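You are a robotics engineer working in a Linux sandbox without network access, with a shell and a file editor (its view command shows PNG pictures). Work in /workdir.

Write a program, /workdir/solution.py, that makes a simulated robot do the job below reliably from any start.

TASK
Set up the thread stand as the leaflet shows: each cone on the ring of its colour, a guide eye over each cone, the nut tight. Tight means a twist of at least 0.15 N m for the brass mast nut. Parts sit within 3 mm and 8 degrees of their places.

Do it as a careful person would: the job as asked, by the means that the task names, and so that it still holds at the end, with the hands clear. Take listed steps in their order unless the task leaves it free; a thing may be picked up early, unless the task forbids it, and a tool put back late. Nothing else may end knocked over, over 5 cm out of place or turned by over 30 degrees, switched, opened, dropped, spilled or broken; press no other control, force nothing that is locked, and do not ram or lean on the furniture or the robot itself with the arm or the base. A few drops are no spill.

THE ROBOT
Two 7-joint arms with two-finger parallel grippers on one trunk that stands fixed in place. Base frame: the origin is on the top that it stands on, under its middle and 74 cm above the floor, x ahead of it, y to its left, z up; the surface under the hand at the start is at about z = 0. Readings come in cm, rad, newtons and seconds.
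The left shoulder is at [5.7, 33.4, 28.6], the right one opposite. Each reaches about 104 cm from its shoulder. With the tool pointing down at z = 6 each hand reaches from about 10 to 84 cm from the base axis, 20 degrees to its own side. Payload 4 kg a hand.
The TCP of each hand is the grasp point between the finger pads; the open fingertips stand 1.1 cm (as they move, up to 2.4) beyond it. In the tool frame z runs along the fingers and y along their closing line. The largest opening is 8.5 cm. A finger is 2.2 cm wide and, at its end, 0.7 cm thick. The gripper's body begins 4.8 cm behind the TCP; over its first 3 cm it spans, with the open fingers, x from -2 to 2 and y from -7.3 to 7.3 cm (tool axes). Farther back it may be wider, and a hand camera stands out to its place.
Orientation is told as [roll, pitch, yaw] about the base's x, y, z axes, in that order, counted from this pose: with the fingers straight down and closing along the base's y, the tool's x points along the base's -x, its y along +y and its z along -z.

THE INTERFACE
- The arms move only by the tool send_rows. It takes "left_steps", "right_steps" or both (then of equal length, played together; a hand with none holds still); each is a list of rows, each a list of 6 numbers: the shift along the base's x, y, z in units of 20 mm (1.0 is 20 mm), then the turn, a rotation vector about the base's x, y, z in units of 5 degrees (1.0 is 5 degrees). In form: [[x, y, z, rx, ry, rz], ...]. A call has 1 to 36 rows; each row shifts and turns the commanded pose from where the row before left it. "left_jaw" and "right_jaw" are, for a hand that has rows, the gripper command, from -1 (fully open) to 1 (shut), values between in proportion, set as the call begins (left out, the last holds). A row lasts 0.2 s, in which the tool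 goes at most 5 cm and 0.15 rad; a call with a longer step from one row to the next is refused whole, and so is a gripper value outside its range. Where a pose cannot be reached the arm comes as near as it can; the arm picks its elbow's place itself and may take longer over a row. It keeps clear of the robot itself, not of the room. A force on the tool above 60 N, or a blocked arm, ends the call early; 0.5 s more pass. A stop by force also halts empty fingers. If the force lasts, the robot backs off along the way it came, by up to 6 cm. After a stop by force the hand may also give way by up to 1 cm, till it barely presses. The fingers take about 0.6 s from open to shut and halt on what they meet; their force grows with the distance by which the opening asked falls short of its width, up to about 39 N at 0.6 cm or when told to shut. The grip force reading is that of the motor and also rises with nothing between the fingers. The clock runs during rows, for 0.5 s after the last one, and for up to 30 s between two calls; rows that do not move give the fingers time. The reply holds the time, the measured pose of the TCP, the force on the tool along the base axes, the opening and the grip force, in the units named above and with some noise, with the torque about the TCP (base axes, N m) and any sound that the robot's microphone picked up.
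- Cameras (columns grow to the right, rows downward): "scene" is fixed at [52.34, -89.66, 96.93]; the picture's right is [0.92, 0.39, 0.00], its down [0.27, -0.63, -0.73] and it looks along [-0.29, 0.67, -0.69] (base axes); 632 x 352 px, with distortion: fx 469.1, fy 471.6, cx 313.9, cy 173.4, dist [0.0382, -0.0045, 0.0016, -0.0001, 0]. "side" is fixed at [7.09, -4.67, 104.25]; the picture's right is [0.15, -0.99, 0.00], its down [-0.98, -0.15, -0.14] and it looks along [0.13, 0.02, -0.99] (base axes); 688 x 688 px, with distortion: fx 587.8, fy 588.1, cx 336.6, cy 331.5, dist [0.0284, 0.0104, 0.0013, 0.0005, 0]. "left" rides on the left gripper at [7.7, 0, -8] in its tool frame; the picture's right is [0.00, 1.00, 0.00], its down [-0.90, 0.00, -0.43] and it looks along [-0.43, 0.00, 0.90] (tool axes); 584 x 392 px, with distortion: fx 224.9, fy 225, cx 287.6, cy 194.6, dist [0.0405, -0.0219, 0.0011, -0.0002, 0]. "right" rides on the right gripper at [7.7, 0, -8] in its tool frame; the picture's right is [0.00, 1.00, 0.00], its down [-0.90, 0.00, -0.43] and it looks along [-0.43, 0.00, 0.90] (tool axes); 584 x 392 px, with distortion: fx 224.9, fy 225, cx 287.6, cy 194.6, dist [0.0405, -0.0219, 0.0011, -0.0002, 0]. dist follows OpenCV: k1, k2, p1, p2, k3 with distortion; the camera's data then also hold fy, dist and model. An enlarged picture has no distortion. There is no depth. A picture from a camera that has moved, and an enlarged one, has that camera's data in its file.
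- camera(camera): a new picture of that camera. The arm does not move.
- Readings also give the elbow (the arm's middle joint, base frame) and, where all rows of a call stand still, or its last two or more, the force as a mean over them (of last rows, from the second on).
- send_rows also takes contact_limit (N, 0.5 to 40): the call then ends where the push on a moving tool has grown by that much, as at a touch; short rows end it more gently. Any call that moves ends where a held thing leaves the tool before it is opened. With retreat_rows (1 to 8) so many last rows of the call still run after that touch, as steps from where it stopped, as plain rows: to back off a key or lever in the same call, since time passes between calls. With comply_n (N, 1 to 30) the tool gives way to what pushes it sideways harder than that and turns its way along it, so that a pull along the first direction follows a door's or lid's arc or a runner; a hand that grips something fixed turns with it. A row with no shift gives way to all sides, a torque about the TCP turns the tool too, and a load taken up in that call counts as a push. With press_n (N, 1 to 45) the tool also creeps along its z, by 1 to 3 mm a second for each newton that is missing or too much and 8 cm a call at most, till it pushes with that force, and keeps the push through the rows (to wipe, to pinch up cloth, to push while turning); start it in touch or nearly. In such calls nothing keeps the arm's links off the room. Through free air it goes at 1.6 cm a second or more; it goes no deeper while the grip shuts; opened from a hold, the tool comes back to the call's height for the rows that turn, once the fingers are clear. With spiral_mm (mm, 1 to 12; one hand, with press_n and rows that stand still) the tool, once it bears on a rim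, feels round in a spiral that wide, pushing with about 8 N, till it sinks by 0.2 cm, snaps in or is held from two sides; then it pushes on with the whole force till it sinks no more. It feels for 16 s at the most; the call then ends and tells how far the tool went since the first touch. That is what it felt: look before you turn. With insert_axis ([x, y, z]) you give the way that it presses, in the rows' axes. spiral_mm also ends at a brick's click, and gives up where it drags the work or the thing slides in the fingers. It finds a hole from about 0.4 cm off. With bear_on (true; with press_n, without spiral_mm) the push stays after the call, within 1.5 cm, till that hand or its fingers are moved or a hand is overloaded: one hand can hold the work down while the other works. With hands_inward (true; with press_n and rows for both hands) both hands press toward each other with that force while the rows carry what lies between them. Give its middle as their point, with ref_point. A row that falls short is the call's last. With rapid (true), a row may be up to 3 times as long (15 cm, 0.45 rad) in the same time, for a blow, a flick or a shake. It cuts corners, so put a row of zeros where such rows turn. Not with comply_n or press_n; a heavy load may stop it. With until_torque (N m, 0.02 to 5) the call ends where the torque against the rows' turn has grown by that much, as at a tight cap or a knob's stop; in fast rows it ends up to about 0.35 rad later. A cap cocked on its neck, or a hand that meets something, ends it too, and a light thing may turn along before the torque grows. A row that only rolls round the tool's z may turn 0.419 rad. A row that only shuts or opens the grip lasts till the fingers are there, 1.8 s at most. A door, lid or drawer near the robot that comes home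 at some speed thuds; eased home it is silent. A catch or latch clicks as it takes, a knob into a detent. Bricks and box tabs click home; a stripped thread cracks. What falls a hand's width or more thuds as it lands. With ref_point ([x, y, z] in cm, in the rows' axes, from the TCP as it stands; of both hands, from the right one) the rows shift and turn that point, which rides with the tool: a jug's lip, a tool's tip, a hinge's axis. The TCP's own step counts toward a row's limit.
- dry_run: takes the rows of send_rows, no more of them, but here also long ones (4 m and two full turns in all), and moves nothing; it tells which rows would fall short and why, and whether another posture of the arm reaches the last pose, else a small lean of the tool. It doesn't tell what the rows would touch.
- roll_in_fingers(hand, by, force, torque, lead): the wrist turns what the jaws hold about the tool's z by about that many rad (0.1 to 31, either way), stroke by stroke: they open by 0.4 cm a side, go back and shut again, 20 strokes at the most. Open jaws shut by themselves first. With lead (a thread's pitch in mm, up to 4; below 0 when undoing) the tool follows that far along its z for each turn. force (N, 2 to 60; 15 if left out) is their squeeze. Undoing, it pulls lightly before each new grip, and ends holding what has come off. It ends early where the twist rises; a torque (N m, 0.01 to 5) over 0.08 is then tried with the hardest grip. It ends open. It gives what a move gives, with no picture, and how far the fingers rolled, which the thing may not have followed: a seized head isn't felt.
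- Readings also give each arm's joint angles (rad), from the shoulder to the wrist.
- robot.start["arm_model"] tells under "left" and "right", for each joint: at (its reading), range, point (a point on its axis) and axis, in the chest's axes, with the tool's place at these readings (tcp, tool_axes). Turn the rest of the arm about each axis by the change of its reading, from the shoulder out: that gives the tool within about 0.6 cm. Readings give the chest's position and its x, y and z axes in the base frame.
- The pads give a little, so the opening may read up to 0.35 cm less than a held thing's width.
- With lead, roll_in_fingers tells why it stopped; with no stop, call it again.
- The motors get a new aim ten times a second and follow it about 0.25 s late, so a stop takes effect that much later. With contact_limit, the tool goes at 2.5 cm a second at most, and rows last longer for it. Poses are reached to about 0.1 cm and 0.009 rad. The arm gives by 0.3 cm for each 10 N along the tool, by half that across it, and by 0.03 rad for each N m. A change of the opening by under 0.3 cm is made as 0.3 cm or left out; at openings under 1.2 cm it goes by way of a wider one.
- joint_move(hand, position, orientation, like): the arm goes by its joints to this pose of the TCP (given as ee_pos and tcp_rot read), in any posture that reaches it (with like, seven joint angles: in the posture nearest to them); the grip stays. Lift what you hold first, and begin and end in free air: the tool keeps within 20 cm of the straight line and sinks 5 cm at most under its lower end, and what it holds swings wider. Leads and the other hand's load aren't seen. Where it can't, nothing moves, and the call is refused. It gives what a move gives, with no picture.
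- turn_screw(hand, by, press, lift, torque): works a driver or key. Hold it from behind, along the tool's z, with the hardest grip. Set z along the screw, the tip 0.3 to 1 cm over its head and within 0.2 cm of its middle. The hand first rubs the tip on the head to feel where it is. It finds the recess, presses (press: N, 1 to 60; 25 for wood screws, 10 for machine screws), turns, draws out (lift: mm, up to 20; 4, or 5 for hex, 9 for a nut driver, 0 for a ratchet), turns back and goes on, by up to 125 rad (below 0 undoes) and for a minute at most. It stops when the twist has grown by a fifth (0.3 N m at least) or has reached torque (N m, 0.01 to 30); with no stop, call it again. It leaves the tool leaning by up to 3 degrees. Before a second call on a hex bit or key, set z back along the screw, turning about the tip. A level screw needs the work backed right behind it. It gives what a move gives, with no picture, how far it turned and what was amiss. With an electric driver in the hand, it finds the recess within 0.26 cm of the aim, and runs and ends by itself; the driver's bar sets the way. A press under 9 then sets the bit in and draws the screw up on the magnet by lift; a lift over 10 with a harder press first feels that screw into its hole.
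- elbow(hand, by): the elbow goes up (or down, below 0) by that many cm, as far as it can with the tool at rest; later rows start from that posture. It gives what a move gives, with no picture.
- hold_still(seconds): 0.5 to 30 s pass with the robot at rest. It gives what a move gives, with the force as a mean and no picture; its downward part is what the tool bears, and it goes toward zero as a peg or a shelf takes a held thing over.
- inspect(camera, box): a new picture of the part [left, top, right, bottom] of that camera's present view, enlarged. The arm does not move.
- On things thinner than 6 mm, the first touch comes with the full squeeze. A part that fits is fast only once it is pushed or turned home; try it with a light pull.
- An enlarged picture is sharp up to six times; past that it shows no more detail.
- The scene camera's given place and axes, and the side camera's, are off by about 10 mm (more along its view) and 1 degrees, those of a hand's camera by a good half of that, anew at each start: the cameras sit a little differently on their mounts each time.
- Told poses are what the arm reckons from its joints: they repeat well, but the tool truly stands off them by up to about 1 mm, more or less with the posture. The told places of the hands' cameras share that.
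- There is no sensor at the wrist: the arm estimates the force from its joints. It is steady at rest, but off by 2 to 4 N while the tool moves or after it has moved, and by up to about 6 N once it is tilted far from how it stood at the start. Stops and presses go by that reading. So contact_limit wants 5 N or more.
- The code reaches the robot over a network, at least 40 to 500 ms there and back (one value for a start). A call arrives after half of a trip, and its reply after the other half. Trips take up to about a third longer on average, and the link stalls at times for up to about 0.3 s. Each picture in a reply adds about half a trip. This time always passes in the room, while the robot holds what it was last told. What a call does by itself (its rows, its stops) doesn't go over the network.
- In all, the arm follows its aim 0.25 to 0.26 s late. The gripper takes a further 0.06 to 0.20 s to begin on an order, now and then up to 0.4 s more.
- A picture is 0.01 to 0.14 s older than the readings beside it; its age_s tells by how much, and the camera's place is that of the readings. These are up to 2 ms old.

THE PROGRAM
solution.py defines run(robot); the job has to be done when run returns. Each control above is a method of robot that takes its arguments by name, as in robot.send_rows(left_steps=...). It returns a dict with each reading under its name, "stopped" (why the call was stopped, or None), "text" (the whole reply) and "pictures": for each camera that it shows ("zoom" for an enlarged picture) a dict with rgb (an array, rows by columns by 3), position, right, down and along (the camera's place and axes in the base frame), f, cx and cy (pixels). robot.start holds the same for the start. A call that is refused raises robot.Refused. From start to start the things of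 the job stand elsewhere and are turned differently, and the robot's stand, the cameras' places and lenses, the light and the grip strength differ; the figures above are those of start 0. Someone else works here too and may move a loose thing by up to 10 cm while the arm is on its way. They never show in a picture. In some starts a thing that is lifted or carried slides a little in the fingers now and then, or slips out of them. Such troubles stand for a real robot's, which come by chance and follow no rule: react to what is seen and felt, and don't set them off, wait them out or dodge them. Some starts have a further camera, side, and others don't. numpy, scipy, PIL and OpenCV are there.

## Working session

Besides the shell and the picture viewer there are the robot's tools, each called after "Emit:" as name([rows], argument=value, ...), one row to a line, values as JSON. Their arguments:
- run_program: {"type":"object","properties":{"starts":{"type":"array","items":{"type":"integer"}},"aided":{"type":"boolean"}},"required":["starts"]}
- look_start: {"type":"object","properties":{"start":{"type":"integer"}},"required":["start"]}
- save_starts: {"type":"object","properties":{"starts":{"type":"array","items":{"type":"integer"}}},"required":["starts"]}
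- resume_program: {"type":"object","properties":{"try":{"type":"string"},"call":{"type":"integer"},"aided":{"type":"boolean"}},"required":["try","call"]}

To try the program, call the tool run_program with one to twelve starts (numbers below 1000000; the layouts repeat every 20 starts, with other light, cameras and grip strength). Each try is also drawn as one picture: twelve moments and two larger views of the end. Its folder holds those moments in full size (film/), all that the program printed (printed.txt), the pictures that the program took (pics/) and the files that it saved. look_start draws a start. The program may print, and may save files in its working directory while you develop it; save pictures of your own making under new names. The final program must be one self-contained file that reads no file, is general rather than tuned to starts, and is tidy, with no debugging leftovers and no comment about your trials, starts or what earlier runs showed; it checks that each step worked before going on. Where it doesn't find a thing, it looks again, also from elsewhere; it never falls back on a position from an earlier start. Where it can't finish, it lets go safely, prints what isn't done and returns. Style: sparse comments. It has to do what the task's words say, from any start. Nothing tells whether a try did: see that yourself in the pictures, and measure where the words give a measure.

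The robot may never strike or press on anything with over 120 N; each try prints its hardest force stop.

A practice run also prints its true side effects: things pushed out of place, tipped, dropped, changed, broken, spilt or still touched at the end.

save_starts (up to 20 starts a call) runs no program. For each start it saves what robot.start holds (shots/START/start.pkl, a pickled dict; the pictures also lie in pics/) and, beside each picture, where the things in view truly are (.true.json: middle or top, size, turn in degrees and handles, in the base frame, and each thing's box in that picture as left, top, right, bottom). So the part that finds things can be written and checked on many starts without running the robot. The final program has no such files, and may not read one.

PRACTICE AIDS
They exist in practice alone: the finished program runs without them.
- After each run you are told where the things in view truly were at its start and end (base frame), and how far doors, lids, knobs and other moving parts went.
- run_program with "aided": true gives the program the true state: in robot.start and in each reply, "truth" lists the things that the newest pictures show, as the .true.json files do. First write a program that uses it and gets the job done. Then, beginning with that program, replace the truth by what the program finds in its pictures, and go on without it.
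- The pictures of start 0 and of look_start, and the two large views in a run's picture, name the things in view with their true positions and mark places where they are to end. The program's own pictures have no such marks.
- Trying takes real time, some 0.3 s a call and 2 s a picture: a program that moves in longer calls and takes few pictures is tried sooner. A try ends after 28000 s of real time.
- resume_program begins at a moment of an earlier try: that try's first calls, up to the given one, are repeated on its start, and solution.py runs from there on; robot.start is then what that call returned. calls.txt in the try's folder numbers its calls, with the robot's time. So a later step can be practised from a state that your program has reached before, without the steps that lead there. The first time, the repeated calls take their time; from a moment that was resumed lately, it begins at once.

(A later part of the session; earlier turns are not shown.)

```bash
cd /workdir/dev/src; cat a_head.py b_view.py c_find.py
```

```text
"""Set up the thread stand: washers, holders, cones, mast, guide and nut, in the leaflet's order.

Lengths are in cm, angles in rad. A hand's pose is (x, y, z, yaw, lean), lean being a turn about the closing line.
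"""
from dataclasses import dataclass, field
from itertools import product

import cv2
import numpy as np
from scipy.optimize import least_squares
from scipy.spatial.transform import Rotation

HANDS = {"left": 1, "right": -1}
UP = np.array([0.0, 0.0, 1.0])
FINGERS_DOWN = np.diag([-1.0, 1.0, -1.0])
HAND_CAMERA = np.array([7.7, 0.0, -8.0])
THIRD = 2 * np.pi / 3
SIXTH = np.pi / 3

RING_COLOURS = ("blue", "red", "yellow")
DISC_TOP, DISC_RADIUS = 1.4, 9.4
RING_RADII = (2.2, 3.485)
PIN_CIRCLE, PIN_TOP = 5.4, 5.4
SOCKET_TOP, SOCKET_FLATS, SOCKET_RIM = 4.0, 1.226, 1.382
MAST_LENGTH, MAST_SHOULDER, MAST_FLATS, MAST_FOOT_IN_BLOCK = 18.65, 16.0, 1.2, 0.8
LEAFLET_WIDTH, LEAFLET_RUN, LEAFLET_HEIGHT, LEAFLET_DEPTH = 42.0, 14.2, 26.5, 19.3


class Trouble(Exception):
    """A step did not work."""


def heading(angle):
    return np.stack([np.cos(angle), np.sin(angle), np.zeros_like(angle, dtype=float)], -1)


def wrap(angle, period=2 * np.pi):
    return (angle + period / 2) % period - period / 2


def apart(a, b):
    return float(np.hypot(a[0] - b[0], a[1] - b[1]))


def turn_matrix(vector):
    return Rotation.from_rotvec(vector).as_matrix()


def turn_between(start, end):
    return Rotation.from_matrix(end @ start.T).as_rotvec()


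def tool_axes(pose):
    pose = np.asarray(pose, float)
    return Rotation.from_euler("yz", pose[..., [4, 3]]).as_matrix() @ FINGERS_DOWN


def finger_reach(opening):
    """How far the fingertips stand beyond the TCP."""
    return np.sqrt(5.68**2 - (opening / 2 - 0.55) ** 2) - 3.22


# Pictures


class View:
    """A picture and its camera; `mount` corrects the told place and axes in the camera's own frame."""

    def __init__(self, picture, mount=None):
        self.rgb = cv2.GaussianBlur(np.asarray(picture["rgb"], np.float32), (0, 0), 0.7)
        self.size = np.array(self.rgb.shape[1::-1])
        self.focal = np.array([picture["f"], picture.get("fy", picture["f"])])
        self.middle = np.array([picture["cx"], picture["cy"]])
        self.lens = np.array(picture.get("dist", np.zeros(5)), float)
        self.told_place = np.array(picture["position"], float)
        axes = np.column_stack([picture["right"], picture["down"], picture["along"]])
        self.told_axes = Rotation.from_matrix(axes).as_matrix()
        self.remount(np.zeros(6) if mount is None else mount)

    def remount(self, mount):
        self.place = self.told_place + self.told_axes @ mount[:3]
        self.axes = self.told_axes @ turn_matrix(mount[3:])
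        return self

    def project(self, points):
        local = (np.asarray(points, float) - self.place) @ self.axes
        flat = local[..., :2] / np.maximum(local[..., 2:], 1e-3)
        if self.lens.any():
            k1, k2, p1, p2 = self.lens[:4]
            a, b = flat[..., 0], flat[..., 1]
            r2 = np.minimum(a * a + b * b, 3.0)
            gain = 1 + k1 * r2 + k2 * r2 * r2
            flat = np.stack([a * gain + 2 * p1 * a * b + p2 * (r2 + 2 * a * a),
                             b * gain + p1 * (r2 + 2 * b * b) + 2 * p2 * a * b], -1)
        return flat * self.focal + self.middle

    def on_level(self, pixels, z):
        flat = (np.asarray(pixels, float) - self.middle) / self.focal
        rays = np.concatenate([flat, np.ones(flat.shape[:-1] + (1,))], -1) @ self.axes.T
        return self.place + rays * (self.place[2] - z) / np.maximum(-rays[..., 2:], 0.05)

    def inside(self, pixels, border=1):
        return ((pixels >= border) & (pixels <= self.size - 1 - border)).all(-1)

    def sample(self, pixels, image=None):
        """Image values at the pixels; NaN outside the picture."""
        image = self.rgb if image is None else image
        flat = np.clip(pixels, -9, 9999).astype(np.float32).reshape(-1, 2)
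        padded = np.resize(flat, (-(-len(flat) // 512), 512, 2))
        values = cv2.remap(image, padded, None, cv2.INTER_LINEAR, borderValue=(np.nan,) * 4)
        return values.reshape((-1,) + image.shape[2:])[:len(flat)].reshape(pixels.shape[:-1] + image.shape[2:])

    def pixels_per_cm(self, point):
        return self.focal[0] / max((point - self.place) @ self.axes[:, 2], 1.0)


# Finding things from afar

PART_HEIGHTS = {"washer": 0.8, "holder": 3.4, "cone": 10.0, "guide": 1.6, "nut": 1.45}


@dataclass(eq=False)
class Thing:
    """A thing standing upright with the middle of its foot at `place`."""
    kind: str
    place: np.ndarray
    yaw: float = 0.0
    colour: str = ""
    score: float = 0.0


def circle(centre, radius, count=16):
    return np.asarray(centre, float) + radius * heading(np.arange(count) * 2 * np.pi / count)


def log_colours(view, points):
    return np.log(view.sample(view.project(points)) + 6)


def typical(values):
    values = values.reshape(-1, values.shape[-1])
    values = values[~np.isnan(values).any(1)]
    return np.median(values, 0) if len(values) else np.full(values.shape[1], np.nan)


def colour_name(tint):
    """The name of a log colour taken relative to a grey."""
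    red, green, blue = tint
    if red - green > 0.6 and red - blue > 0.5:
        return "red"
    if min(red, green) - blue > 0.4:
        return "yellow"
    if blue - red > 0.25 and blue - green > 0.2:
        return "blue"
    if green - red > 0.2 and green - blue > 0.15:
        return "green"
    return ""


class Level:
    """A view redrawn from above on the level plane at height z, in log colours."""

    def __init__(self, view, z, cell=0.125):
        corners = view.on_level(np.array([[0, 0], [1, 0], [0, 1], [1, 1]]) * view.size, z)[:, :2]
        span = 1.7 * (view.place[2] - z)
        self.low = np.maximum(corners.min(0), view.place[:2] - span)
        high = np.maximum(np.minimum(corners.max(0), view.place[:2] + span), self.low + 1)
        self.z, self.cell = z, cell
        x, y = (np.arange(a, b, cell) for a, b in zip(self.low, high))
        self.colours = log_colours(view, np.stack(np.broadcast_arrays(x[:, None], y[None, :], z), -1))
        self.light = self.colours.mean(2)

    def around(self, image, radius, count):
        pad = int(radius / self.cell) + 2
        wide = np.pad(image, pad, constant_values=np.nan)
        rows, columns = image.shape
        steps = np.round(circle([0, 0, 0], radius / self.cell, count)[:, :2]).astype(int) + pad
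        return np.stack([wide[i:i + rows, j:j + columns] for i, j in steps])

    def peaks(self, contrasts, spare, least, most=12):
        """Places where all but `spare` of the contrasts exceed `least`, with their scores."""
        contrasts = np.sort(np.nan_to_num(contrasts, nan=-0.1), axis=0)
        score = cv2.GaussianBlur(contrasts[spare:spare + 3].mean(0), (0, 0), 1.0)
        width = int(2.0 / self.cell) | 1
        tops = np.argwhere((score == cv2.dilate(score, np.ones((width, width)))) & (contrasts[spare] > least))
        tops = sorted(tops, key=lambda top: -score[tuple(top)])[:most]
        return [(np.r_[self.low + top * self.cell, self.z], float(score[tuple(top)])) for top in tops]


def ground_colour(view, place, radius):
    return typical(log_colours(view, circle([place[0], place[1], 0], radius, 24)))


def on_foot(top, kind):
    return top - PART_HEIGHTS[kind] * UP


def find_washers(view):
    level = Level(view, 0.5, 0.2)
    contrasts = level.around(level.light, 3.3, 16) - level.around(level.light, 2.1, 16)
    for place, score in level.peaks(contrasts, 3, 0.12):
        face = log_colours(view, np.vstack([circle(place, radius) for radius in (1.1, 1.6, 2.1)]))
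        tint = typical(face) - ground_colour(view, place, 3.6)
        uneven = np.nanmedian(np.abs(face - typical(face)))
        FEAT("washer", place, score, tint.mean(), np.ptp(tint), tint[0] - tint[2], uneven)
        if -1.3 < tint.mean() < -0.2 and np.ptp(tint) < 0.4 and uneven < 0.15:
            yield Thing("washer", place * [1, 1, 0], score=score)


def find_bored(view, kind, face_radius):
    """Places where a plain top face surrounds a dark bore, with the face's colour relative to the table."""
    level = Level(view, PART_HEIGHTS[kind])
    bore = cv2.GaussianBlur(level.light, (0, 0), 1.0)
    for place, score in level.peaks(level.around(level.light, face_radius, 12) - bore, 0, 0.2):
        face = log_colours(view, np.vstack([circle(place, face_radius * share) for share in (0.85, 1.15)]))
        if np.isnan(face).any():
            continue
        rim = log_colours(view, circle(place, 2.2 * face_radius + 0.3)).mean(1)
        drop = np.nanquantile(typical(face).mean() - np.r_[rim, typical(face).mean()], 0.75)
        yield place, score, typical(face) - ground_colour(view, place, 4.5), float(face.std(0).max()), drop


def find_holders(view):
    for place, score, tint, uneven, drop in find_bored(view, "holder", 0.9):
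        FEAT("holder", place, score, tint.mean(), tint[0] - tint[2], tint[1] - tint[2], uneven, drop)
        if tint.mean() > 0.15 and 0.08 < tint[0] - tint[2] < 0.65 and uneven < 0.14 and drop > 0.2:
            yield Thing("holder", on_foot(place, "holder"), score=score)


def find_nuts(view):
    for place, score, tint, uneven, drop in find_bored(view, "nut", 0.75):
        outside = typical(log_colours(view, circle(place, 2.3))) - ground_colour(view, place, 4.5)
        FEAT("nut", place, score, tint.mean(), tint[0] - tint[2], tint[1] - tint[2], uneven, outside[0] - outside[2])
        if tint[0] - tint[2] > 0.7 and tint[1] - tint[2] > 0.5 and uneven < 0.25 and outside[0] - outside[2] < 0.3:
            yield Thing("nut", on_foot(place, "nut"), score=score)


def find_cones(view):
    level = Level(view, PART_HEIGHTS["cone"], 0.08)
    pale = level.colours.min(2)
    contrasts = level.around(pale, 1.14, 16) - np.maximum(level.around(pale, 0.75, 16), level.around(pale, 0.3, 16))
    for place, score in level.peaks(contrasts, 2, 0.2):
        white = typical(log_colours(view, circle(place, 1.14)))
        thread = log_colours(view, circle(place - UP, 1.8, 24)) - white
        names = [colour_name(tint) for tint in thread]
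        colour = max(("red", "yellow", "blue", "green"), key=names.count)
        FEAT("cone", place, score, names.count(colour), *typical(thread))
        if names.count(colour) >= 9:
            yield Thing("cone", on_foot(place, "cone"), colour=colour, score=score)


def find_guides(view):
    level = Level(view, 1.1)
    contrasts = level.around(level.light, 2.0, 16) - level.around(level.light, 0.7, 16)
    yaws = np.radians(np.arange(0, 120, 2.0))
    along = heading(yaws[:, None, None] + THIRD * np.arange(3)[:, None])
    across = np.cross(UP, along)
    for place, _ in level.peaks(contrasts, 7, 0.2):
        best = (0, None, None)
        for dx, dy in product(np.arange(-0.4, 0.5, 0.2), repeat=2):
            hub = np.array([place[0] + dx, place[1] + dy, 0.45])
            arms = hub + along * np.array([2.6, 3.4, 4.2])[:, None]
            light = [log_colours(view, points).mean(-1) for points in
                     (arms, arms + 0.8 * across, arms - 0.8 * across, hub + PIN_CIRCLE * along + 0.33 * across,
                      hub + PIN_CIRCLE * along - 0.33 * across)]
            dark = np.nan_to_num(np.minimum(light[1], light[2]) - light[0]).mean(2)
            eyes = np.nan_to_num(np.minimum(light[3], light[4]) - light[0][..., 2:])[..., 0]
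            scores = np.sort(np.minimum(dark, 0.6) + np.minimum(eyes, 1.5) / 2, axis=1) @ [0.2, 0.6, 0.2]
            scores = np.where(np.median(dark, axis=1) > 0.15, scores, 0)
            best = max(best, (scores.max(), hub, yaws[scores.argmax()]), key=lambda entry: entry[0])
        FEAT("guide", place, best[0])
        if best[0] > 0.55:
            yield Thing("guide", best[1] * [1, 1, 0], best[2], score=best[0])


def find_blocks(view):
    level = Level(view, 0.8, 0.25)
    warm = level.colours[..., 0] - level.colours[..., 2]
    contrasts = level.around(warm, 2.7, 16) - level.around(warm, 5.2, 16)
    sides = heading(np.radians(np.arange(0, 90, 3.0))[:, None, None] + np.arange(4)[:, None] * np.pi / 2)
    rim = np.array([-2.75, -1.4, 0, 1.4, 2.75])[:, None] * np.cross(UP, sides)
    for place, _ in level.peaks(contrasts, 5, 0.35):
        best = (0, None)
        for dx, dy in product(np.arange(-0.9, 1.0, 0.3), repeat=2):
            middle = place + [dx, dy, 0]
            inner, outer = (log_colours(view, middle + rim + sides * reach) @ [1, 0, -1] for reach in (2.8, 3.8))
            score = np.sort(np.nan_to_num(inner - outer).reshape(len(sides), -1), axis=1)[:, 4:9].mean(1).max()
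            best = max(best, (score, middle), key=lambda entry: entry[0])
        if best[1] is None:
            continue
        tint = typical(log_colours(view, circle(best[1], 2.6))) - ground_colour(view, best[1], 5.5)
        FEAT("block", place, best[0], tint[0] - tint[2], tint[0] - tint[1])
        if best[0] > 0.55 and 0.1 < tint[0] - tint[1] < 0.7:
            yield Thing("block", best[1] * [1, 1, 0], score=best[0])


def ring_colour(view, centre):
    white = typical(log_colours(view, circle(centre, 3.8)))
    return colour_name(typical(log_colours(view, circle(centre, 3.1))) - white)


def find_bases(view):
    """The base by two neighbouring rings on a pale disc; its yaw points to one of its pins."""
    level = Level(view, DISC_TOP, 0.25)
    pale = level.colours.min(2)
    contrasts = np.minimum(level.around(pale, 1.6, 16), level.around(pale, 3.85, 16)) - level.around(pale, 2.85, 16)
    rings = [(place, score) for place, score in level.peaks(contrasts, 5, 0.2) if ring_colour(view, place)]
    for (a, score_a), (b, score_b) in product(rings, repeat=2):
        if abs(apart(a, b) - PIN_CIRCLE * np.sqrt(3)) < 0.7:
            middle = (a + b) / 2 + np.cross(UP, b - a) / (2 * np.sqrt(3))
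            edge = log_colours(view, circle(middle, 8.7, 24)) - log_colours(view, circle(middle, 10.6, 24))
            FEAT("base", middle, score_a + score_b, np.quantile(np.nan_to_num(edge.mean(1)), 0.4))
            if np.quantile(np.nan_to_num(edge.mean(1)), 0.4) > 0.15:
                yield Thing("base", middle * [1, 1, 0], np.arctan2(*(a - middle)[1::-1]), score=score_a + score_b)


FINDERS = {"washer": find_washers, "holder": find_holders, "cone": find_cones, "guide": find_guides,
           "nut": find_nuts, "block": find_blocks, "base": find_bases}


def leaflet_scores(views, guesses):
    """How well a pale board stands out along its outline, for each guess (x, y, yaw) of its lower edge."""
    half, shares = LEAFLET_WIDTH / 2, np.linspace(0.08, 0.92, 6)
    length = np.hypot(LEAFLET_RUN, LEAFLET_HEIGHT)
    slope = np.array([LEAFLET_RUN, 0, LEAFLET_HEIGHT]) / length
    sideways = np.array([0, 1.0, 0])
    edges = [(slope * height + sideways * half * (2 * share - 1), slope * way)
             for height, way in ((0, -1), (length, 1)) for share in shares]
    edges += [(slope * length * share + sideways * half * way, sideways * way) for way in (-1, 1) for share in shares]
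    spots, outward = np.array(edges).transpose(1, 0, 2)
    local = np.stack([spots - 1.2 * outward, spots + 1.6 * outward])
    local[..., 2] = np.maximum(local[..., 2], 0)
    along = heading(guesses[:, 2])[:, None, None]
    points = (np.c_[guesses[:, :2], np.zeros(len(guesses))][:, None, None] + local[..., :1] * along
              + local[..., 1:2] * np.cross(UP, along) + local[..., 2:] * UP)
    total = np.zeros(len(guesses))
    for view in views:
        pale = view.sample(view.project(points), np.log(view.rgb.min(2) + 6))
        contrast = np.clip(np.nan_to_num(pale[:, 0] - pale[:, 1]), -0.4, 0.4)
        facing = np.einsum("nj,nj->n", view.place - points[:, 0, 0], slope[0] * UP - slope[2] * along[:, 0, 0]) > 3
        total += contrast.mean(1) * facing
    return total / 0.4


def find_leaflet(views, near):
    """The middle of the lower edge and the yaw of the leaflet that faces a point."""
    yaws, depths, offsets = np.meshgrid(np.radians(np.arange(-100, 101, 4)), np.arange(12, 46, 1.5), np.arange(-30, 31, 2))
    yaws, depths, offsets = yaws.ravel(), depths.ravel()[:, None], offsets.ravel()[:, None]
    guesses = np.c_[(near + depths * heading(yaws) + offsets * heading(yaws + np.pi / 2))[:, :2], yaws]
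    for shrink in (1, 0.5, 0.25):
        scores = leaflet_scores(views, guesses)
        nudges = np.array(list(product((-1, 0, 1), repeat=3))) * [1, 1, 0.04] * shrink
        guesses = (guesses[np.argsort(-scores)[:30], None] + nudges).reshape(-1, 3)
    scores = leaflet_scores(views, guesses)
    return tuple(guesses[scores.argmax()]), scores.max()
```

```bash
cd /workdir/dev/src; cat e_room.py f_arm.py y_dbg.py; cat ../collect.py ../data.py ../t_find.py
```

```text
# Clearances

ROBOT_POSTS = [(0, 0, 5.6, 0, 7), (3, 0, 3.8, 7, 17), (-2, 0, 4.2, 7, 17), (-7, 0, 4.5, 7, 17), (0, 0, 2.6, 0, 120),
               (6, 33, 5.0, 0, 20), (6, 33, 7.0, 21, 35), (6, -33, 5.0, 0, 20), (6, -33, 7.0, 21, 35)]


def hand_balls(opening):
    """Balls (x, y, z, radius) in the tool frame that fill the hand and wrist."""
    half, tip = opening / 2, finger_reach(opening)
    balls = [(0, 0, -7, 2.2), (0, 0, -11.5, 4.2), (0, 0, -16, 4.2), (0, 0, -21, 4.5), (0, 0, -26, 4.8),
             (0, 0, -31, 6), (5.5, 0, -15, 2.4)]
    for side in (-1, 1):
        balls += [(0, 2.5 * side, -7, 2.2), (-4.2, side, -9.6, 1.6), (-4.2, side, -11, 1.6),
                  (6.8, 1.1 * side, -9.8, 1.9), (9.0, 1.1 * side, -8.8, 1.9), (5.5, 2.8 * side, -15, 2.4),
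                  (0, (half + 0.75) * side, tip - 3.1, 1.2)]
        for x in (-1, 1):
            balls += [(0.75 * x, (half + 0.35) * side, tip - 0.35, 0.38), (0.4 * x, (half + 0.7) * side, tip - 1.6, 0.8),
                      (0.6 * x, (half + 1.85) * side, tip - 5.1, 1.3), (0.7 * x, 5.3 * side, -7, 1.5)]
    return np.array(balls)


@dataclass
class Obstacles:
    """Upright posts (x, y, radius, foot, top), balls (x, y, z, radius) and leaflets (x, y, yaw) backed by a wall."""
    posts: list
    balls: list
    leaflets: list

    def wall_gap(self, points):
        gaps = [LEAFLET_DEPTH - (points - [x, y, 0]) @ heading(yaw) for x, y, yaw in self.leaflets[:1]]
        return gaps[0] if gaps else np.full(points.shape[:-1], 99.0)

    def gap(self, points):
        x, y, z = np.moveaxis(points, -1, 0)
        gap = self.wall_gap(points) - 1.5
        for px, py, radius, foot, top in self.posts:
            out, over = np.hypot(x - px, y - py) - radius, np.maximum(z - top, foot - z if foot else -99)
            gap = np.minimum(gap, np.where((out > 0) & (over > 0), np.hypot(out, over), np.maximum(out, over)))
        for ball in self.balls:
            gap = np.minimum(gap, np.linalg.norm(points - ball[:3], axis=-1) - ball[3])
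        for px, py, yaw in self.leaflets:
            offset = points - [px, py, 0]
            depth, across = offset @ heading(yaw), np.abs(offset @ heading(yaw + np.pi / 2))
            face = (z * LEAFLET_RUN - depth * LEAFLET_HEIGHT) / np.hypot(LEAFLET_RUN, LEAFLET_HEIGHT)
            gap = np.minimum(gap, np.maximum.reduce([face, across - LEAFLET_WIDTH / 2, z - LEAFLET_HEIGHT]) - 1.0)
        return gap

    def clearance(self, poses, opening, load=()):
        """For each pose, the least gap of the hand and its load (balls about the TCP, upright) to anything."""
        poses, balls = np.atleast_2d(poses), hand_balls(opening)
        points = poses[:, None, :3] + np.einsum("nij,kj->nki", tool_axes(poses), balls[:, :3])
        gaps = self.gap(points) - balls[:, 3]
        bulky = balls[:, 3] > 1.4
        gaps[:, bulky] = np.minimum(gaps[:, bulky], points[:, bulky, 2] - balls[bulky, 3])
        if len(load):
            load = np.array(load)
            gaps = np.hstack([gaps, self.gap(poses[:, None, :3] + load[:, :3]) - load[:, 3]])
        return gaps.min(1)


# Motion

WRIST_BACK = 31.0
WRIST_SPAN = (25.0, 71.5)
TWIST_RANGE = np.radians([8, 318])


class Rig:
    """The robot with its newest readings."""

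    def __init__(self, robot):
        self.robot = robot
        self.readings = robot.start

    def call(self, control, **arguments):
        try:
            reply = getattr(self.robot, control)(**arguments)
        except self.robot.Refused as refusal:
            raise Trouble(f"{control} was refused: {refusal}") from refusal
        if "left_ee_pos" in reply:
            self.readings = reply
        return reply


class Arm:
    def __init__(self, rig, name):
        self.rig, self.name, self.side = rig, name, HANDS[name]
        start = rig.robot.start
        self.shoulder = np.add(start["chest position"], start["arm_model"][name]["point"][1])
        self.lens = start["pictures"][name]
        self.mount = np.zeros(6)
        self.calibrated = False
        self.aim, self.aim_axes = self.place, self.axes

    def read(self, what):
        return np.array(self.rig.readings[f"{self.name}_{what}"], float)

    @property
    def place(self):
        return self.read("ee_pos")

    @property
    def axes(self):
        return Rotation.from_euler("xyz", self.read("tcp_rot")).as_matrix() @ FINGERS_DOWN

    @property
    def opening(self):
        return float(self.read("opening"))

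    @property
    def pose(self):
        """The commanded pose."""
        yaw = np.arctan2(-self.aim_axes[0, 1], self.aim_axes[1, 1])
        lean = np.arctan2(-self.aim_axes[:, 2] @ heading(yaw), -self.aim_axes[2, 2])
        return np.r_[self.aim, yaw, lean]

    def balls(self):
        """Balls that fill the arm as it stands."""
        elbow, wrist = self.read("elbow"), self.place - WRIST_BACK * self.axes[:, 2]
        links = np.vstack([np.linspace(self.shoulder, elbow, 6)[1:], np.linspace(elbow, wrist, 5)[1:]])
        hand = np.linspace(wrist, self.place - 6 * self.axes[:, 2], 4)
        return [np.r_[point, 7.0] for point in links] + [np.r_[point, 10.0] for point in hand]

    def to_polar(self, poses):
        """(radius, bearing, z, twist, lean) about the shoulder; the last joint bounds the twist."""
        poses = np.asarray(poses, float)
        dx, dy = poses[..., 0] - self.shoulder[0], poses[..., 1] - self.shoulder[1]
        bearing = np.arctan2(dy, dx)
        twist = (self.side * (poses[..., 3] - bearing) + 0.3) % (2 * np.pi) - 0.3
        return np.stack([np.hypot(dx, dy), bearing, poses[..., 2], twist, poses[..., 4]], -1)

    def from_polar(self, polar):
        radius, bearing, z, twist, lean = np.moveaxis(np.asarray(polar, float), -1, 0)
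        return np.stack([self.shoulder[0] + radius * np.cos(bearing), self.shoulder[1] + radius * np.sin(bearing),
                         z, bearing + self.side * twist, lean], -1)

    def reach_margin(self, poses):
        poses = np.atleast_2d(poses)
        span = np.linalg.norm(poses[:, :3] - WRIST_BACK * tool_axes(poses)[:, :, 2] - self.shoulder, axis=1)
        return np.minimum(span - WRIST_SPAN[0], WRIST_SPAN[1] - span)

    def can_take(self, poses):
        twist = self.to_polar(np.atleast_2d(poses))[:, 3]
        return (self.reach_margin(poses) > 0) & (twist >= TWIST_RANGE[0]) & (twist <= TWIST_RANGE[1])

    def trace(self, corners):
        """Poses a row apart along a line through polar corners."""
        poses = []
        for start, end in zip(corners, corners[1:]):
            fine = self.from_polar(np.linspace(start, end, 9))
            shift = np.linalg.norm(np.diff(fine[:, :3], axis=0), axis=1).max() * 8
            turn = np.hypot(*(fine[-1, 3:] - fine[0, 3:]))
            if shift > 0.02 or turn > 0.002:
                poses.append(self.from_polar(np.linspace(start, end, int(max(shift / 3.5, turn / 0.135)) + 2)[1:]))
        return np.vstack(poses) if poses else self.from_polar(corners[-1:])

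    def routes(self, goal, obstacles, opening, load, floor):
        """Ways to the goal that rise, swing round the shoulder and come down: clear and short ones first."""
        start, end = self.to_polar(self.pose), self.to_polar(goal)
        expected = np.pi - 0.3 - self.read("joint angles")[6]
        start[3] = expected + wrap(start[3] - expected)
        wanted = min(3.0, *(obstacles.clearance([self.pose, goal], opening, load) - 0.2))
        lowest = max(start[2], end[2], floor)
        ranked = []
        for rise, radius, timing in product((0, 4, 9, 16, 24), (None, 30, 24, 19, 38), (0.5, 0, 1)):
            first, last = start.copy(), end.copy()
            first[2] = last[2] = lowest + rise
            out, back = first.copy(), last.copy()
            if radius:
                out[0] = back[0] = radius
            if timing == 0.5:
                middle = [out, back]
            else:
                turned = (out if timing == 0 else back).copy()
                turned[3:] = (back if timing == 0 else out)[3:]
                middle = [out, turned, back]
            path = self.trace([start, first, *middle, last, end])
            gap = obstacles.clearance(path, opening, load).min()
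            short = min(self.reach_margin(path).min() - min(0, *self.reach_margin([self.pose, goal])), 0)
            cost = len(path) + 60 * max(wanted - gap, 0) - 40 * short
            if gap > min(wanted, 0.3):
                ranked.append((cost, len(ranked), path))
                if len(ranked) == 1 and cost == len(path):
                    yield ranked.pop()[2]
        yield from (path for _, _, path in sorted(ranked)[:5])

    def rows(self, poses, start=None):
        places = np.vstack([self.aim if start is None else start[:3], np.asarray(poses)[:, :3]])
        axes = [self.aim_axes if start is None else tool_axes(start), *tool_axes(poses)]
        turns = np.degrees([turn_between(a, b) for a, b in zip(axes, axes[1:])])
        return np.hstack([np.diff(places, axis=0) / 2, turns / 5]).tolist()

    def falls_short(self, poses):
        picks = np.unique(np.linspace(0, len(poses) - 1, 36).round().astype(int))
        reply = self.rig.call("dry_run", **{f"{self.name}_steps": self.rows(poses[picks])})
        dbg("    dry", self.name, reply["text"][:230]) if "fall short" in reply["text"] else None
        return "fall short" in reply["text"]

    def follow(self, poses, opening=None, **options):
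        """Send the hand through the poses; False if it was stopped or fell short."""
        poses = np.atleast_2d(poses)
        if opening is not None:
            options[f"{self.name}_jaw"] = float(np.clip(1 - opening / 4.25, -1, 1))
        for first in range(0, len(poses), 36):
            leg, origin = poses[first:first + 36], self.aim
            reply = self.rig.call("send_rows", **{f"{self.name}_steps": self.rows(leg)}, **options)
            self.aim, self.aim_axes = leg[-1, :3].copy(), tool_axes(leg[-1])
            miss, twist = self.place - self.aim, turn_between(self.aim_axes, self.axes)
            dbg("    move", self.name, leg[-1], "miss", miss, twist * 1000, "F", self.read("contact_force"), "o", self.opening, "q", self.read("joint angles"), "wall %.0f" % WALL(self.read("elbow")), (reply["stopped"] or "")[:90], reply.get("sound", ""))
            if reply["stopped"] or np.linalg.norm(miss) > 0.6 or np.linalg.norm(twist) > 0.04:
                self.resync(origin if "contact_limit" in options else None)
                return False
            self.aim = self.aim + 0.2 * miss
            self.aim_axes = turn_matrix(0.2 * twist) @ self.aim_axes
        return True

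    def resync(self, origin=None):
        """After a stop the commanded pose is where the tool got to, on the line from `origin` if it kept to one."""
        place = self.place
        if origin is not None and np.linalg.norm(self.aim - origin) > 0.01:
            along = (self.aim - origin) / np.linalg.norm(self.aim - origin)
            on_line = origin + along * ((place - origin) @ along)
            if np.linalg.norm(on_line - place) < 0.3 and np.linalg.norm(turn_between(self.aim_axes, self.axes)) < 0.02:
                self.aim = on_line
                return
        self.aim, self.aim_axes = place, self.axes

    def line(self, goal, step=2.5):
        start = self.pose
        change = np.array(goal, float) - start
        change[3] = wrap(change[3])
        count = int(max(np.linalg.norm(change[:3]) / step, np.hypot(*change[3:]) / 0.12)) + 1
        return start + np.linspace(0, 1, count + 1)[1:, None] * change

    def slide(self, goal, step=2.5, **options):
        return self.follow(self.line(goal, step), **options)

    def shift_to(self, z, step=2.5, **options):
        goal = self.pose
        goal[2] = z
        return self.slide(goal, step, **options)

    def set_jaws(self, opening):
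        rows = 3 + int(abs(opening - self.opening) / 2.5)
        self.follow([self.pose] * rows, opening)

    def travel(self, goal, obstacles, load=(), floor=0.0, then=None, opening=None):
        """Go to the goal by a clear route from which the poses `then` are in reach as well."""
        width = max(self.opening, opening or 0)
        refused = 0
        for path in self.routes(np.asarray(goal, float), obstacles, width, load, floor):
            if not self.falls_short(path if then is None else np.vstack([path, then])):
                return self.follow(path, opening)
            refused += 1
            if refused == 3:
                break
        return False

    def camera_pose(self, camera, yaw, lean=0.0):
        """The pose that puts the hand's camera at a point."""
        pose = np.array([0, 0, 0, yaw, lean], float)
        pose[:3] = camera - tool_axes(pose) @ HAND_CAMERA
        return pose

    def picture(self, box=None):
        if box is None:
            return View(self.rig.call("camera", camera=self.name)["pictures"][self.name], self.mount)
        return View(self.rig.call("inspect", camera=self.name, box=[int(v) for v in box])["pictures"]["zoom"], self.mount)

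    def look_at(self, points, margin):
        """An enlarged picture of the points with `margin` cm around them."""
        told = np.column_stack([[0, 1, 0], [-0.9026, 0, -0.4305], [-0.4305, 0, 0.9026]])
        right, down, along = (self.axes @ told).T
        view = View(dict(self.lens, position=self.place + self.axes @ HAND_CAMERA, right=right, down=down, along=along),
                    self.mount)
        points = np.atleast_2d(points)
        pixels, pad = view.project(points), margin * view.pixels_per_cm(points.mean(0))
        low, high = pixels.min(0) - pad, pixels.max(0) + pad
        half = view.size / 2 * np.clip(((high - low) / view.size).max(), 1 / 6, 1)
        middle = np.clip((low + high) / 2, half, view.size - half)
        return self.picture([*np.ceil(middle - half), *np.floor(middle + half)])


import pickle, time
WALL = lambda p: 99
def dbg(*a):
    print(*[np.array2string(np.asarray(x, float), precision=2, suppress_small=True, separator=",").replace(" ", "") if isinstance(x, np.ndarray) else x for x in a])
import builtins, io
_LOG = io.StringIO()
def dbg(*a):
    builtins.print(*[np.array2string(np.asarray(x, float), precision=2, suppress_small=True, separator=",", max_line_width=999).replace(" ", "") if isinstance(x, np.ndarray) else x for x in a], file=_LOG)
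    open("dbg.txt", "w").write(_LOG.getvalue())
def run(robot):
    global WALL
    rig=Rig(robot); arms={n:Arm(rig,n) for n in HANDS}
    truth=robot.start['truth']
    if isinstance(truth,dict): truth=truth.get('things',truth)
    base=[t for t in truth if t['name']=='thread stand base'][0]['centre']
    lf=[t for t in truth if t['name']=='leaflet']
    lf=min(lf,key=lambda t:apart(t['centre'],base)) if lf else dict(centre=[63.5,44,0],yaw=-90)
    yaw=np.radians(lf['yaw']+90); c=np.array(lf['centre'])-9.65*heading(yaw)
    def obst(arm): return Obstacles(ROBOT_POSTS,[b for a in arms.values() if a is not arm for b in a.balls()],[(c[0],c[1],yaw)])
    WALL=obst(None).wall_gap
    log=[]
    class Rec:
        Refused=robot.Refused; start=robot.start
        def __getattr__(s,k):
            def f(**kw):
                r=getattr(robot,k)(**kw)
                for cam,p in r.get('pictures',{}).items():
                    q=dict(p); q['rgb']=cv2.imencode('.png',p['rgb'])[1]; log.append(dict(pic=q,cam=kw.get('camera'),tag=tag,truth=r.get('truth')))
                return r
            return f
    rig.robot=Rec()
    for tag,pose in (('front',(31,18,42,0,0)),('back',(25,19,36,0,np.radians(16)))):
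        for a in sorted(arms.values(),key=lambda a:a.side*a.place[1]):
            g=np.array(pose,float); g[1]*=a.side
            a.travel(g,obst(a),floor=36) or print('no way',tag,a.name)
        for a in arms.values():
            a.picture()
            for x,y in product((0,182,365),(0,105)): a.picture([x,y,x+219,y+147])
        if tag=='front':
            for cam in robot.start['pictures']:
                if cam not in HANDS: rig.call('camera',camera=cam)
    pickle.dump(dict(log=log,truth=truth),open('log.pkl','wb'))
import glob,pickle,cv2,numpy as np,sys,os
sys.path.insert(0,os.path.dirname(__file__))
np.set_printoptions(suppress=True,precision=2,linewidth=170)
def src(*parts):
    ns={'__name__':'builtins'}
    fs=sorted(glob.glob('/workdir/dev/src/*.py'))
    code=''.join(open(f).read() for f in fs if not os.path.basename(f).startswith(('y_','z_')))
    exec(compile(code,'/tmp/all.py','exec'),ns); open('/tmp/all.py','w').write(code)
    ns['dbg']=lambda *a:None; ns['WALL']=lambda p:99
    return ns
def surveys():
    for f in sorted(glob.glob('/workdir/runs/00[67]_*/log.pkl')):
        d=pickle.load(open(f,'rb'))
        for e in d['log']: e['pic']['rgb']=cv2.imdecode(e['pic']['rgb'],1)
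        yield f.split('/')[-2],d
import sys,time; sys.path.insert(0,'dev')
from data import *
S=src(); globals().update({k:v for k,v in S.items() if not k.startswith('__')})
NAMES={'washer':'felt washer','holder':'cone holder','cone':'thread cone','guide':'thread guide','nut':'brass mast nut','block':'mast block','base':'stand base'}
feats={k:([],[]) for k in NAMES}
for n,d in surveys():
    T={}
    for t in d['truth']+[t for e in d['log'] for t in (e['truth'] or [])]: T[(t['name'],round(t['centre'][0]/2),round(t['centre'][1]/2))]=t
    T=list(T.values())
    def match(kind,p):
        for t in T:
            if t['name'].endswith(NAMES[kind]) and apart(t['centre'],p)<(3.2 if kind=='guide' else 2): return t
    base=[t for t in T if 'stand base' in t['name']][0]; lf=min([t for t in T if t['name']=='leaflet'],key=lambda t:apart(t['centre'],base['centre']))
    yaw=np.radians(lf['yaw']+90); c=np.array(lf['centre'])-9.65*heading(yaw); ob=Obstacles([],[],[(c[0],c[1],yaw)])
    def hidden(kind,p): return ob.gap(np.linspace(p,v.place,20)).min()<-1.5 or (kind!='base' and apart(p,base['centre'])<10)
    def FEAT(kind,p,*f):
        if not hidden(kind,p): feats[kind][0 if match(kind,p) else 1].append(f)
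    S['FEAT']=FEAT
    hits={}; fp=[]; t0=time.time()
    for i,e in enumerate(d['log']):
        if 'dist' in e['pic']: continue
        v=View(e['pic'])
        for kind,f in FINDERS.items():
            for th in f(v):
                if hidden(kind,th.place): continue
                t=match(kind,th.place)
                if t and (kind!='cone' or t['name'].startswith(th.colour)): hits.setdefault((t['name'],round(t['centre'][0]),round(t['centre'][1])),[]).append(th.score)
                else: fp.append((i,kind,th.colour,th.place[:2].round().tolist(),round(float(th.score),2)))
    want={(t['name'],round(t['centre'][0]),round(t['centre'][1])) for t in T if any(t['name'].endswith(x) for x in NAMES.values())}
    print(n,'%.1fs'%(time.time()-t0),'few:',{k:len(hits.get(k,[])) for k in want if len(hits.get(k,[]))<2},'FP',fp)
    full=[View(e['pic']) for e in d['log'] if 'dist' in e['pic'] and e['tag']=='front']; t0=time.time()
    g,s=find_leaflet(full,np.array(base['centre'])*[1,1,0]); print('    leaflet err',np.array(g)-[c[0],c[1],yaw],round(s,2),'%.1fs'%(time.time()-t0),'base in full',[len(list(find_bases(v))) for v in full])
for k,(a,b) in feats.items():
    print(k,len(a),len(b)); print(np.nanquantile(np.array(a),[0,.03,.1,.5,.9,1],axis=0).T)
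pickle.dump(feats,open('/tmp/feats.pkl','wb'))
```

View /workdir/start0/pics/000_scene.png

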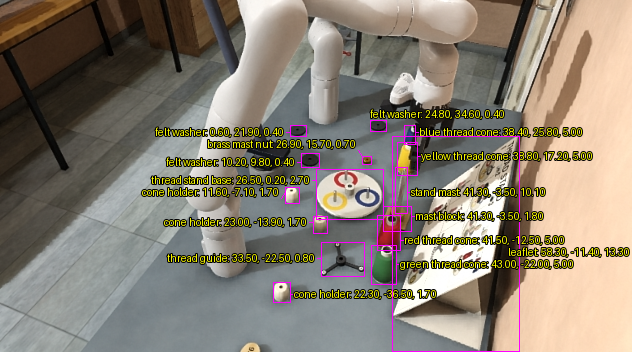

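View /workdir/start0/pics/000_side.png

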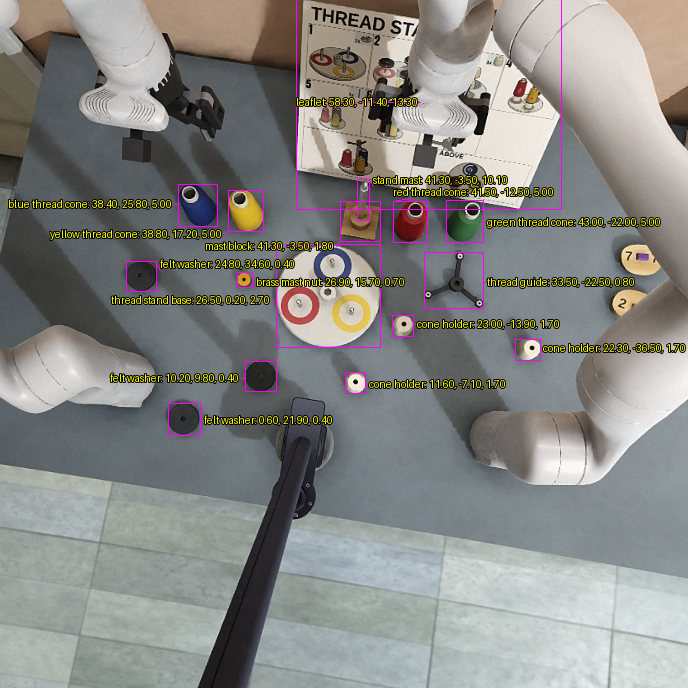

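```bash
cd /workdir; cat dev/vis0.py dev/m3.py dev/mont.py dev/exlib.py; nproc; free -g; ls runs/003_start0 runs/004_start0 runs/005_start0 shots/0
```

```text
import numpy as np, cv2, pickle
from scipy.spatial.transform import Rotation as Rot
from scipy.optimize import least_squares
from scipy.ndimage import map_coordinates
class View:
    def __init__(s,pic,corr=np.zeros(6)):
        s.pic=pic; s.img=pic['rgb'].astype(np.float32)
        A=np.column_stack([pic['right'],pic['down'],pic['along']]); s.A0=Rot.from_matrix(A).as_matrix()
        s.c0=np.array(pic['position'],float); s.f=np.array([pic['f'],pic.get('fy',pic['f'])]); s.pp=np.array([pic['cx'],pic['cy']])
        s.d=np.array(pic.get('dist',np.zeros(5))); s.set(corr)
    def set(s,corr):
        s.c=s.c0+s.A0@corr[:3]; s.A=s.A0@Rot.from_rotvec(corr[3:6]).as_matrix(); return s
    def proj(s,P):
        q=(np.asarray(P,float)-s.c)@s.A; x=q[...,:2]/q[...,2:]
        k1,k2,p1,p2,_=s.d; r=(x**2).sum(-1); a,b=x[...,0],x[...,1]; g=1+k1*r+k2*r*r
        x=np.stack([a*g+2*p1*a*b+p2*(r+2*a*a),b*g+p1*(r+2*b*b)+2*p2*a*b],-1)
        return x*s.f+s.pp
    def plane(s,uv,z):
        x=(np.asarray(uv,float)-s.pp)/s.f; d=np.concatenate([x,np.ones(x.shape[:-1]+(1,))],-1)@s.A.T
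        return s.c+d*((z-s.c[2])/d[...,2:])
    def ortho(s,c,z,half,res):
        g=np.arange(-half,half+1e-6,res); P=np.stack(np.broadcast_arrays(c[0]+g[None,:],c[1]-g[:,None],z),-1)
        uv=s.proj(P).astype(np.float32); return cv2.remap(s.img,uv[...,0],uv[...,1],cv2.INTER_LINEAR)
    def edges(s,P,N,w):
        uv=s.proj(P); n=s.proj(P+0.01*N)-uv
        T=np.cross(N,[0,0,1.]); t=s.proj(P+0.01*T)-uv; t/=np.linalg.norm(t,axis=1)[:,None]
        m=np.stack([-t[:,1],t[:,0]],1); m*=np.sign((m*n).sum(1))[:,None]
        o=np.arange(-w,w+.01,.5); Q=(uv[:,None]+o[None,:,None]*m[:,None]).astype(np.float32)
        h,wd=s.img.shape[:2]; ok=((Q>1)&(Q<[wd-2,h-2])).all((1,2))
        I=cv2.remap(cv2.GaussianBlur(s.img,(0,0),.7),Q[...,0],Q[...,1],cv2.INTER_CUBIC)
        g=np.linalg.norm(I[:,2:]-I[:,:-2],axis=2); k=g[:,1:-1].argmax(1)+1; i=np.arange(len(k))
        a,b,c=g[i,k-1],g[i,k],g[i,k+1]; dk=.5*(a-c)/np.minimum(a-2*b+c,-1e-6)
        e=uv+(o[k+1]+.5*np.clip(dk,-1,1))[:,None]*m
        return e,m,ok&(b>4)
def circ(c,r,z,n=60):
    a=np.linspace(0,2*np.pi,n,endpoint=False); N=np.stack([np.cos(a),np.sin(a),0*a],1)
    return np.array([c[0],c[1],z])+r*N,N
def hexa(c,af,z,yaw,n=7):
    P=[];N=[]
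    for k in range(6):
        a=yaw+np.pi/6+k*np.pi/3; nn=np.array([np.cos(a),np.sin(a),0]); t=np.array([-nn[1],nn[0],0])
        for u in np.linspace(-.22,.22,n): P.append([c[0],c[1],z]+nn*af/2+t*u*af); N.append(nn)
    return np.array(P),np.array(N)
def draw(v,P,col=(255,0,255),im=None):
    im=v.pic['rgb'].copy() if im is None else im
    for u in v.proj(P):
        if abs(u).max()<2000: cv2.circle(im,tuple(np.round(u*16).astype(int)),10,col,-1,cv2.LINE_AA,4)
    return im
import sys; sys.path.insert(0,'dev')
from vis0 import *; from mont import mont
np.set_printoptions(suppress=True,precision=3,linewidth=170)
log=pickle.load(open('runs/004_start0/log.pkl','rb'))
V=[View(log[i]) for i in range(14)]
def model(p,full):
    x,y,yaw,z,Rp,ri,ro,zs,rs,af,zp,rp,Rd=p
    L=[]
    for k in range(3):
        a=yaw+k*2*np.pi/3; c=(x+Rp*np.cos(a),y+Rp*np.sin(a))
        L+=[circ(c,ri,z),circ(c,ro,z)]
    if full:
        L+=[hexa((x,y),af,zs,yaw)]
    if full>1:
        for k in range(3):
            a=yaw+k*2*np.pi/3; c=(x+Rp*np.cos(a),y+Rp*np.sin(a)); L+=[circ(c,rp,zp,12)]
        L+=[circ((x,y),rs,zs,30),circ((x,y),Rd,z,80)]
    return np.vstack([l[0] for l in L]),np.vstack([l[1] for l in L])
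p=np.array([-.58,-.2,-.6,-.009,.005,-.003, 26.4,.2,0,1.3,5.4,2.2,3.5,3.1,1.4,1.29,5.15,.2,9.25])
def run(p,ws,full,use):
  for w in ws:
    P,N=model(p[6:],full)
    obs=[v.set(p[:6]).edges(P,N,w) for v in use]
    def res(q):
        P,N=model(q[6:],full); r=[((v.set(q[:6]).proj(P)-e)*m).sum(1)[ok] for v,(e,m,ok) in zip(use,obs)]
        return np.concatenate(r+[q[:3]*.5,q[3:6]*20,(q[13:]-p[13:])*.01])
    s=least_squares(res,p,loss='cauchy',f_scale=w/5); p=s.x
    print(p,np.median(abs(s.fun)))
  return p,obs
p,obs=run(p,[8,6,4,3],0,V)
p[13]=p[9]+1.8; p[16]=p[9]+3.85
p,obs=run(p,[3,3],1,V)
p,obs=run(p,[2,2,2],2,V[1::2])
P,N=model(p[6:],2); np.save('/tmp/c004.npy',p)
print([round(np.median(abs(((v.set(p[:6]).proj(P)-e)*m).sum(1)[ok])),2) for v,(e,m,ok) in zip(V[1::2],obs)])
# side view of the right hand from the left camera
v=View(log[27]); 
def side(v,y,u):
    x=(np.array(u,float)-v.pp)/v.f; d=v.A@np.r_[x,1]; return v.c+d*(y-v.c[1])/d[1]-[33,0,36]
for n,u,y in [('cam corner',(255,0),0),('cam corner',(293,58),2),('cam corner',(308,10),2),('vision tip',(150,10),2),('vision low',(215,80),3),('box',(273,268),2),('box',(328,268),2),('box',(328,235),2),('body',(287,115),0),('body',(280,232),0),('wrist',(100,245),0),('wrist',(100,108),0),('tip',(484,178),1)]: print(n,side(v,y,u))
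v=View(log[24])
for u in [(338,218),(338,240),(328,268),(310,197),(250,195),(250,268)]: print(side(v,0,u))
def tri(obs):
    def r(P): return np.concatenate([v.proj(P)-uv for v,uv in obs])
    s=least_squares(r,[3,0,10]); return s.x,s.fun
a,b=View(log[21]),View(log[22])
print(tri([(a,(922-584,1042-784)),(b,(1548-1168,865-784))]),tri([(a,(937-584,1021-784)),(b,(1446-1168,855-784))]))
print(tri([(a,(862-584,1022-784)),(b,(1472-1168,965-784))]))
print(b.plane([1382-1168,955-784],6),b.plane([1580-1168,958-784],6),b.plane([1470-1168,1080-784],14))
import sys,pickle,numpy as np,cv2
def mont(ims,n=3,out='/tmp/a.png',size=(584,392),labels=None):
    L=[]
    for i,im in enumerate(ims):
        im=cv2.resize(np.ascontiguousarray(im),size,interpolation=cv2.INTER_AREA)
        if labels: cv2.putText(im,str(labels[i]),(4,18),0,0.55,(255,0,255),2)
        L.append(im)
    while len(L)%n: L.append(L[0]*0)
    cv2.imwrite(out,np.vstack([np.hstack(L[i:i+n]) for i in range(0,len(L),n)])[:,:,::-1])
if __name__=='__main__':
    log=pickle.load(open(sys.argv[1],'rb')); idx=[int(a) for a in sys.argv[2:]] or range(len(log))
    mont([log[i]['rgb'] for i in idx],labels=['%d %s'%(i,log[i]['tag']) for i in idx])
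import numpy as np, time, pickle
from scipy.spatial.transform import Rotation as Rot
R0=np.diag([-1.,1,-1])
def rot(rpy): return Rot.from_euler('xyz',rpy).as_matrix()@R0
def ypr(yaw,pitch=0,roll=0): return rot(np.radians([roll,pitch,yaw]))
class X:
    def __init__(s,robot):
        s.r=robot; s.st=robot.start; s.log=[]
    def pose(s,h): return np.array(s.st[h+'_ee_pos'],float),rot(s.st[h+'_tcp_rot'])
    def up(s,r):
        if 'left_ee_pos' in r: s.st=r
        return r
    def go(s,h,p,R=None,step=3.,jaw=None,still=1,**kw):
        p0,R1=s.pose(h)
        if R is None: R=R1
        d=np.array(p,float)-p0; w=Rot.from_matrix(R@R1.T).as_rotvec()
        n=int(max(1,np.ceil(np.linalg.norm(d)/step),np.ceil(np.linalg.norm(w)/0.13)))
        rows=[list(d/n/2)+list(np.degrees(w)/n/5)]*n+[[0]*6]*still
        while rows:
            a={h+'_steps':rows[:36]}; rows=rows[36:]
            if jaw is not None: a[h+'_jaw']=jaw
            t=time.time()
            r=s.up(s.r.send_rows(**a,**kw))
            p1,R2=s.pose(h)
            print('go',h,np.round(p,2),'err',np.round(p1-p,2),np.round(Rot.from_matrix(R2@R.T).as_rotvec(),3),'stop',r['stopped'],'t',r['t'],'F',r[h+'_contact_force'],'open',r[h+'_opening'],'q',r[h+'_joint angles'],list(r['pictures']),'real %.1f'%(time.time()-t))
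            if r['stopped']: break
        return r
    def cam(s,h):
        p,R=s.pose(h)
        return p+R@[7.74,0,-8.0],R@np.array([[0,1,0],[-.9026,0,-.4305],[-.4305,0,.9026]]).T
    def zoom(s,h,P,z=6,tag=''):
        c,A=s.cam(h); q=A.T@(np.array(P,float)-c)
        u,v=287.6+224.9*q[0]/q[2],194.6+225*q[1]/q[2]
        w,hh=584/z/2,392/z/2
        u=min(max(u,w),584-w); v=min(max(v,hh),392-hh)
        t=time.time()
        r=s.r.inspect(camera=h,box=[int(u-w),int(v-hh),int(u+w),int(v+hh)])
        pic=dict(r['pictures']['zoom']); pic['tag']=tag; pic['pose']=s.pose(h); pic['hand']=h; pic['open']=s.st[h+'_opening']
        s.log.append(pic); print('zoom',tag,len(s.log)-1,pic['rgb'].shape,pic['f'],'real %.1f'%(time.time()-t))
        return pic
    def full(s,h,tag=''):
        r=s.r.camera(camera=h)
        pic=dict(r['pictures'][h]); pic['tag']=tag
        if h in('left','right'): pic['pose']=s.pose(h); pic['hand']=h; pic['open']=s.st[h+'_opening']
        s.log.append(pic); return pic
    def campos(s,h,c,R,**kw):
        return s.go(h,np.array(c,float)-R@[7.74,0,-8.0],R,**kw)
    def save(s): pickle.dump(s.log,open('log.pkl','wb'))
2
               total        used        free      shared  buff/cache   available
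Mem:               3           0           3           0           0           3
Swap:              0           0           0
runs/003_start0:
calls.txt
film
film.png
log.pkl
pics
printed.txt
solution.py

runs/004_start0:
calls.txt
film
film.png
log.pkl
pics
printed.txt
solution.py

runs/005_start0:
calls.txt
film
film.png
pics
printed.txt
solution.py

shots/0:
pics
start.pkl
```

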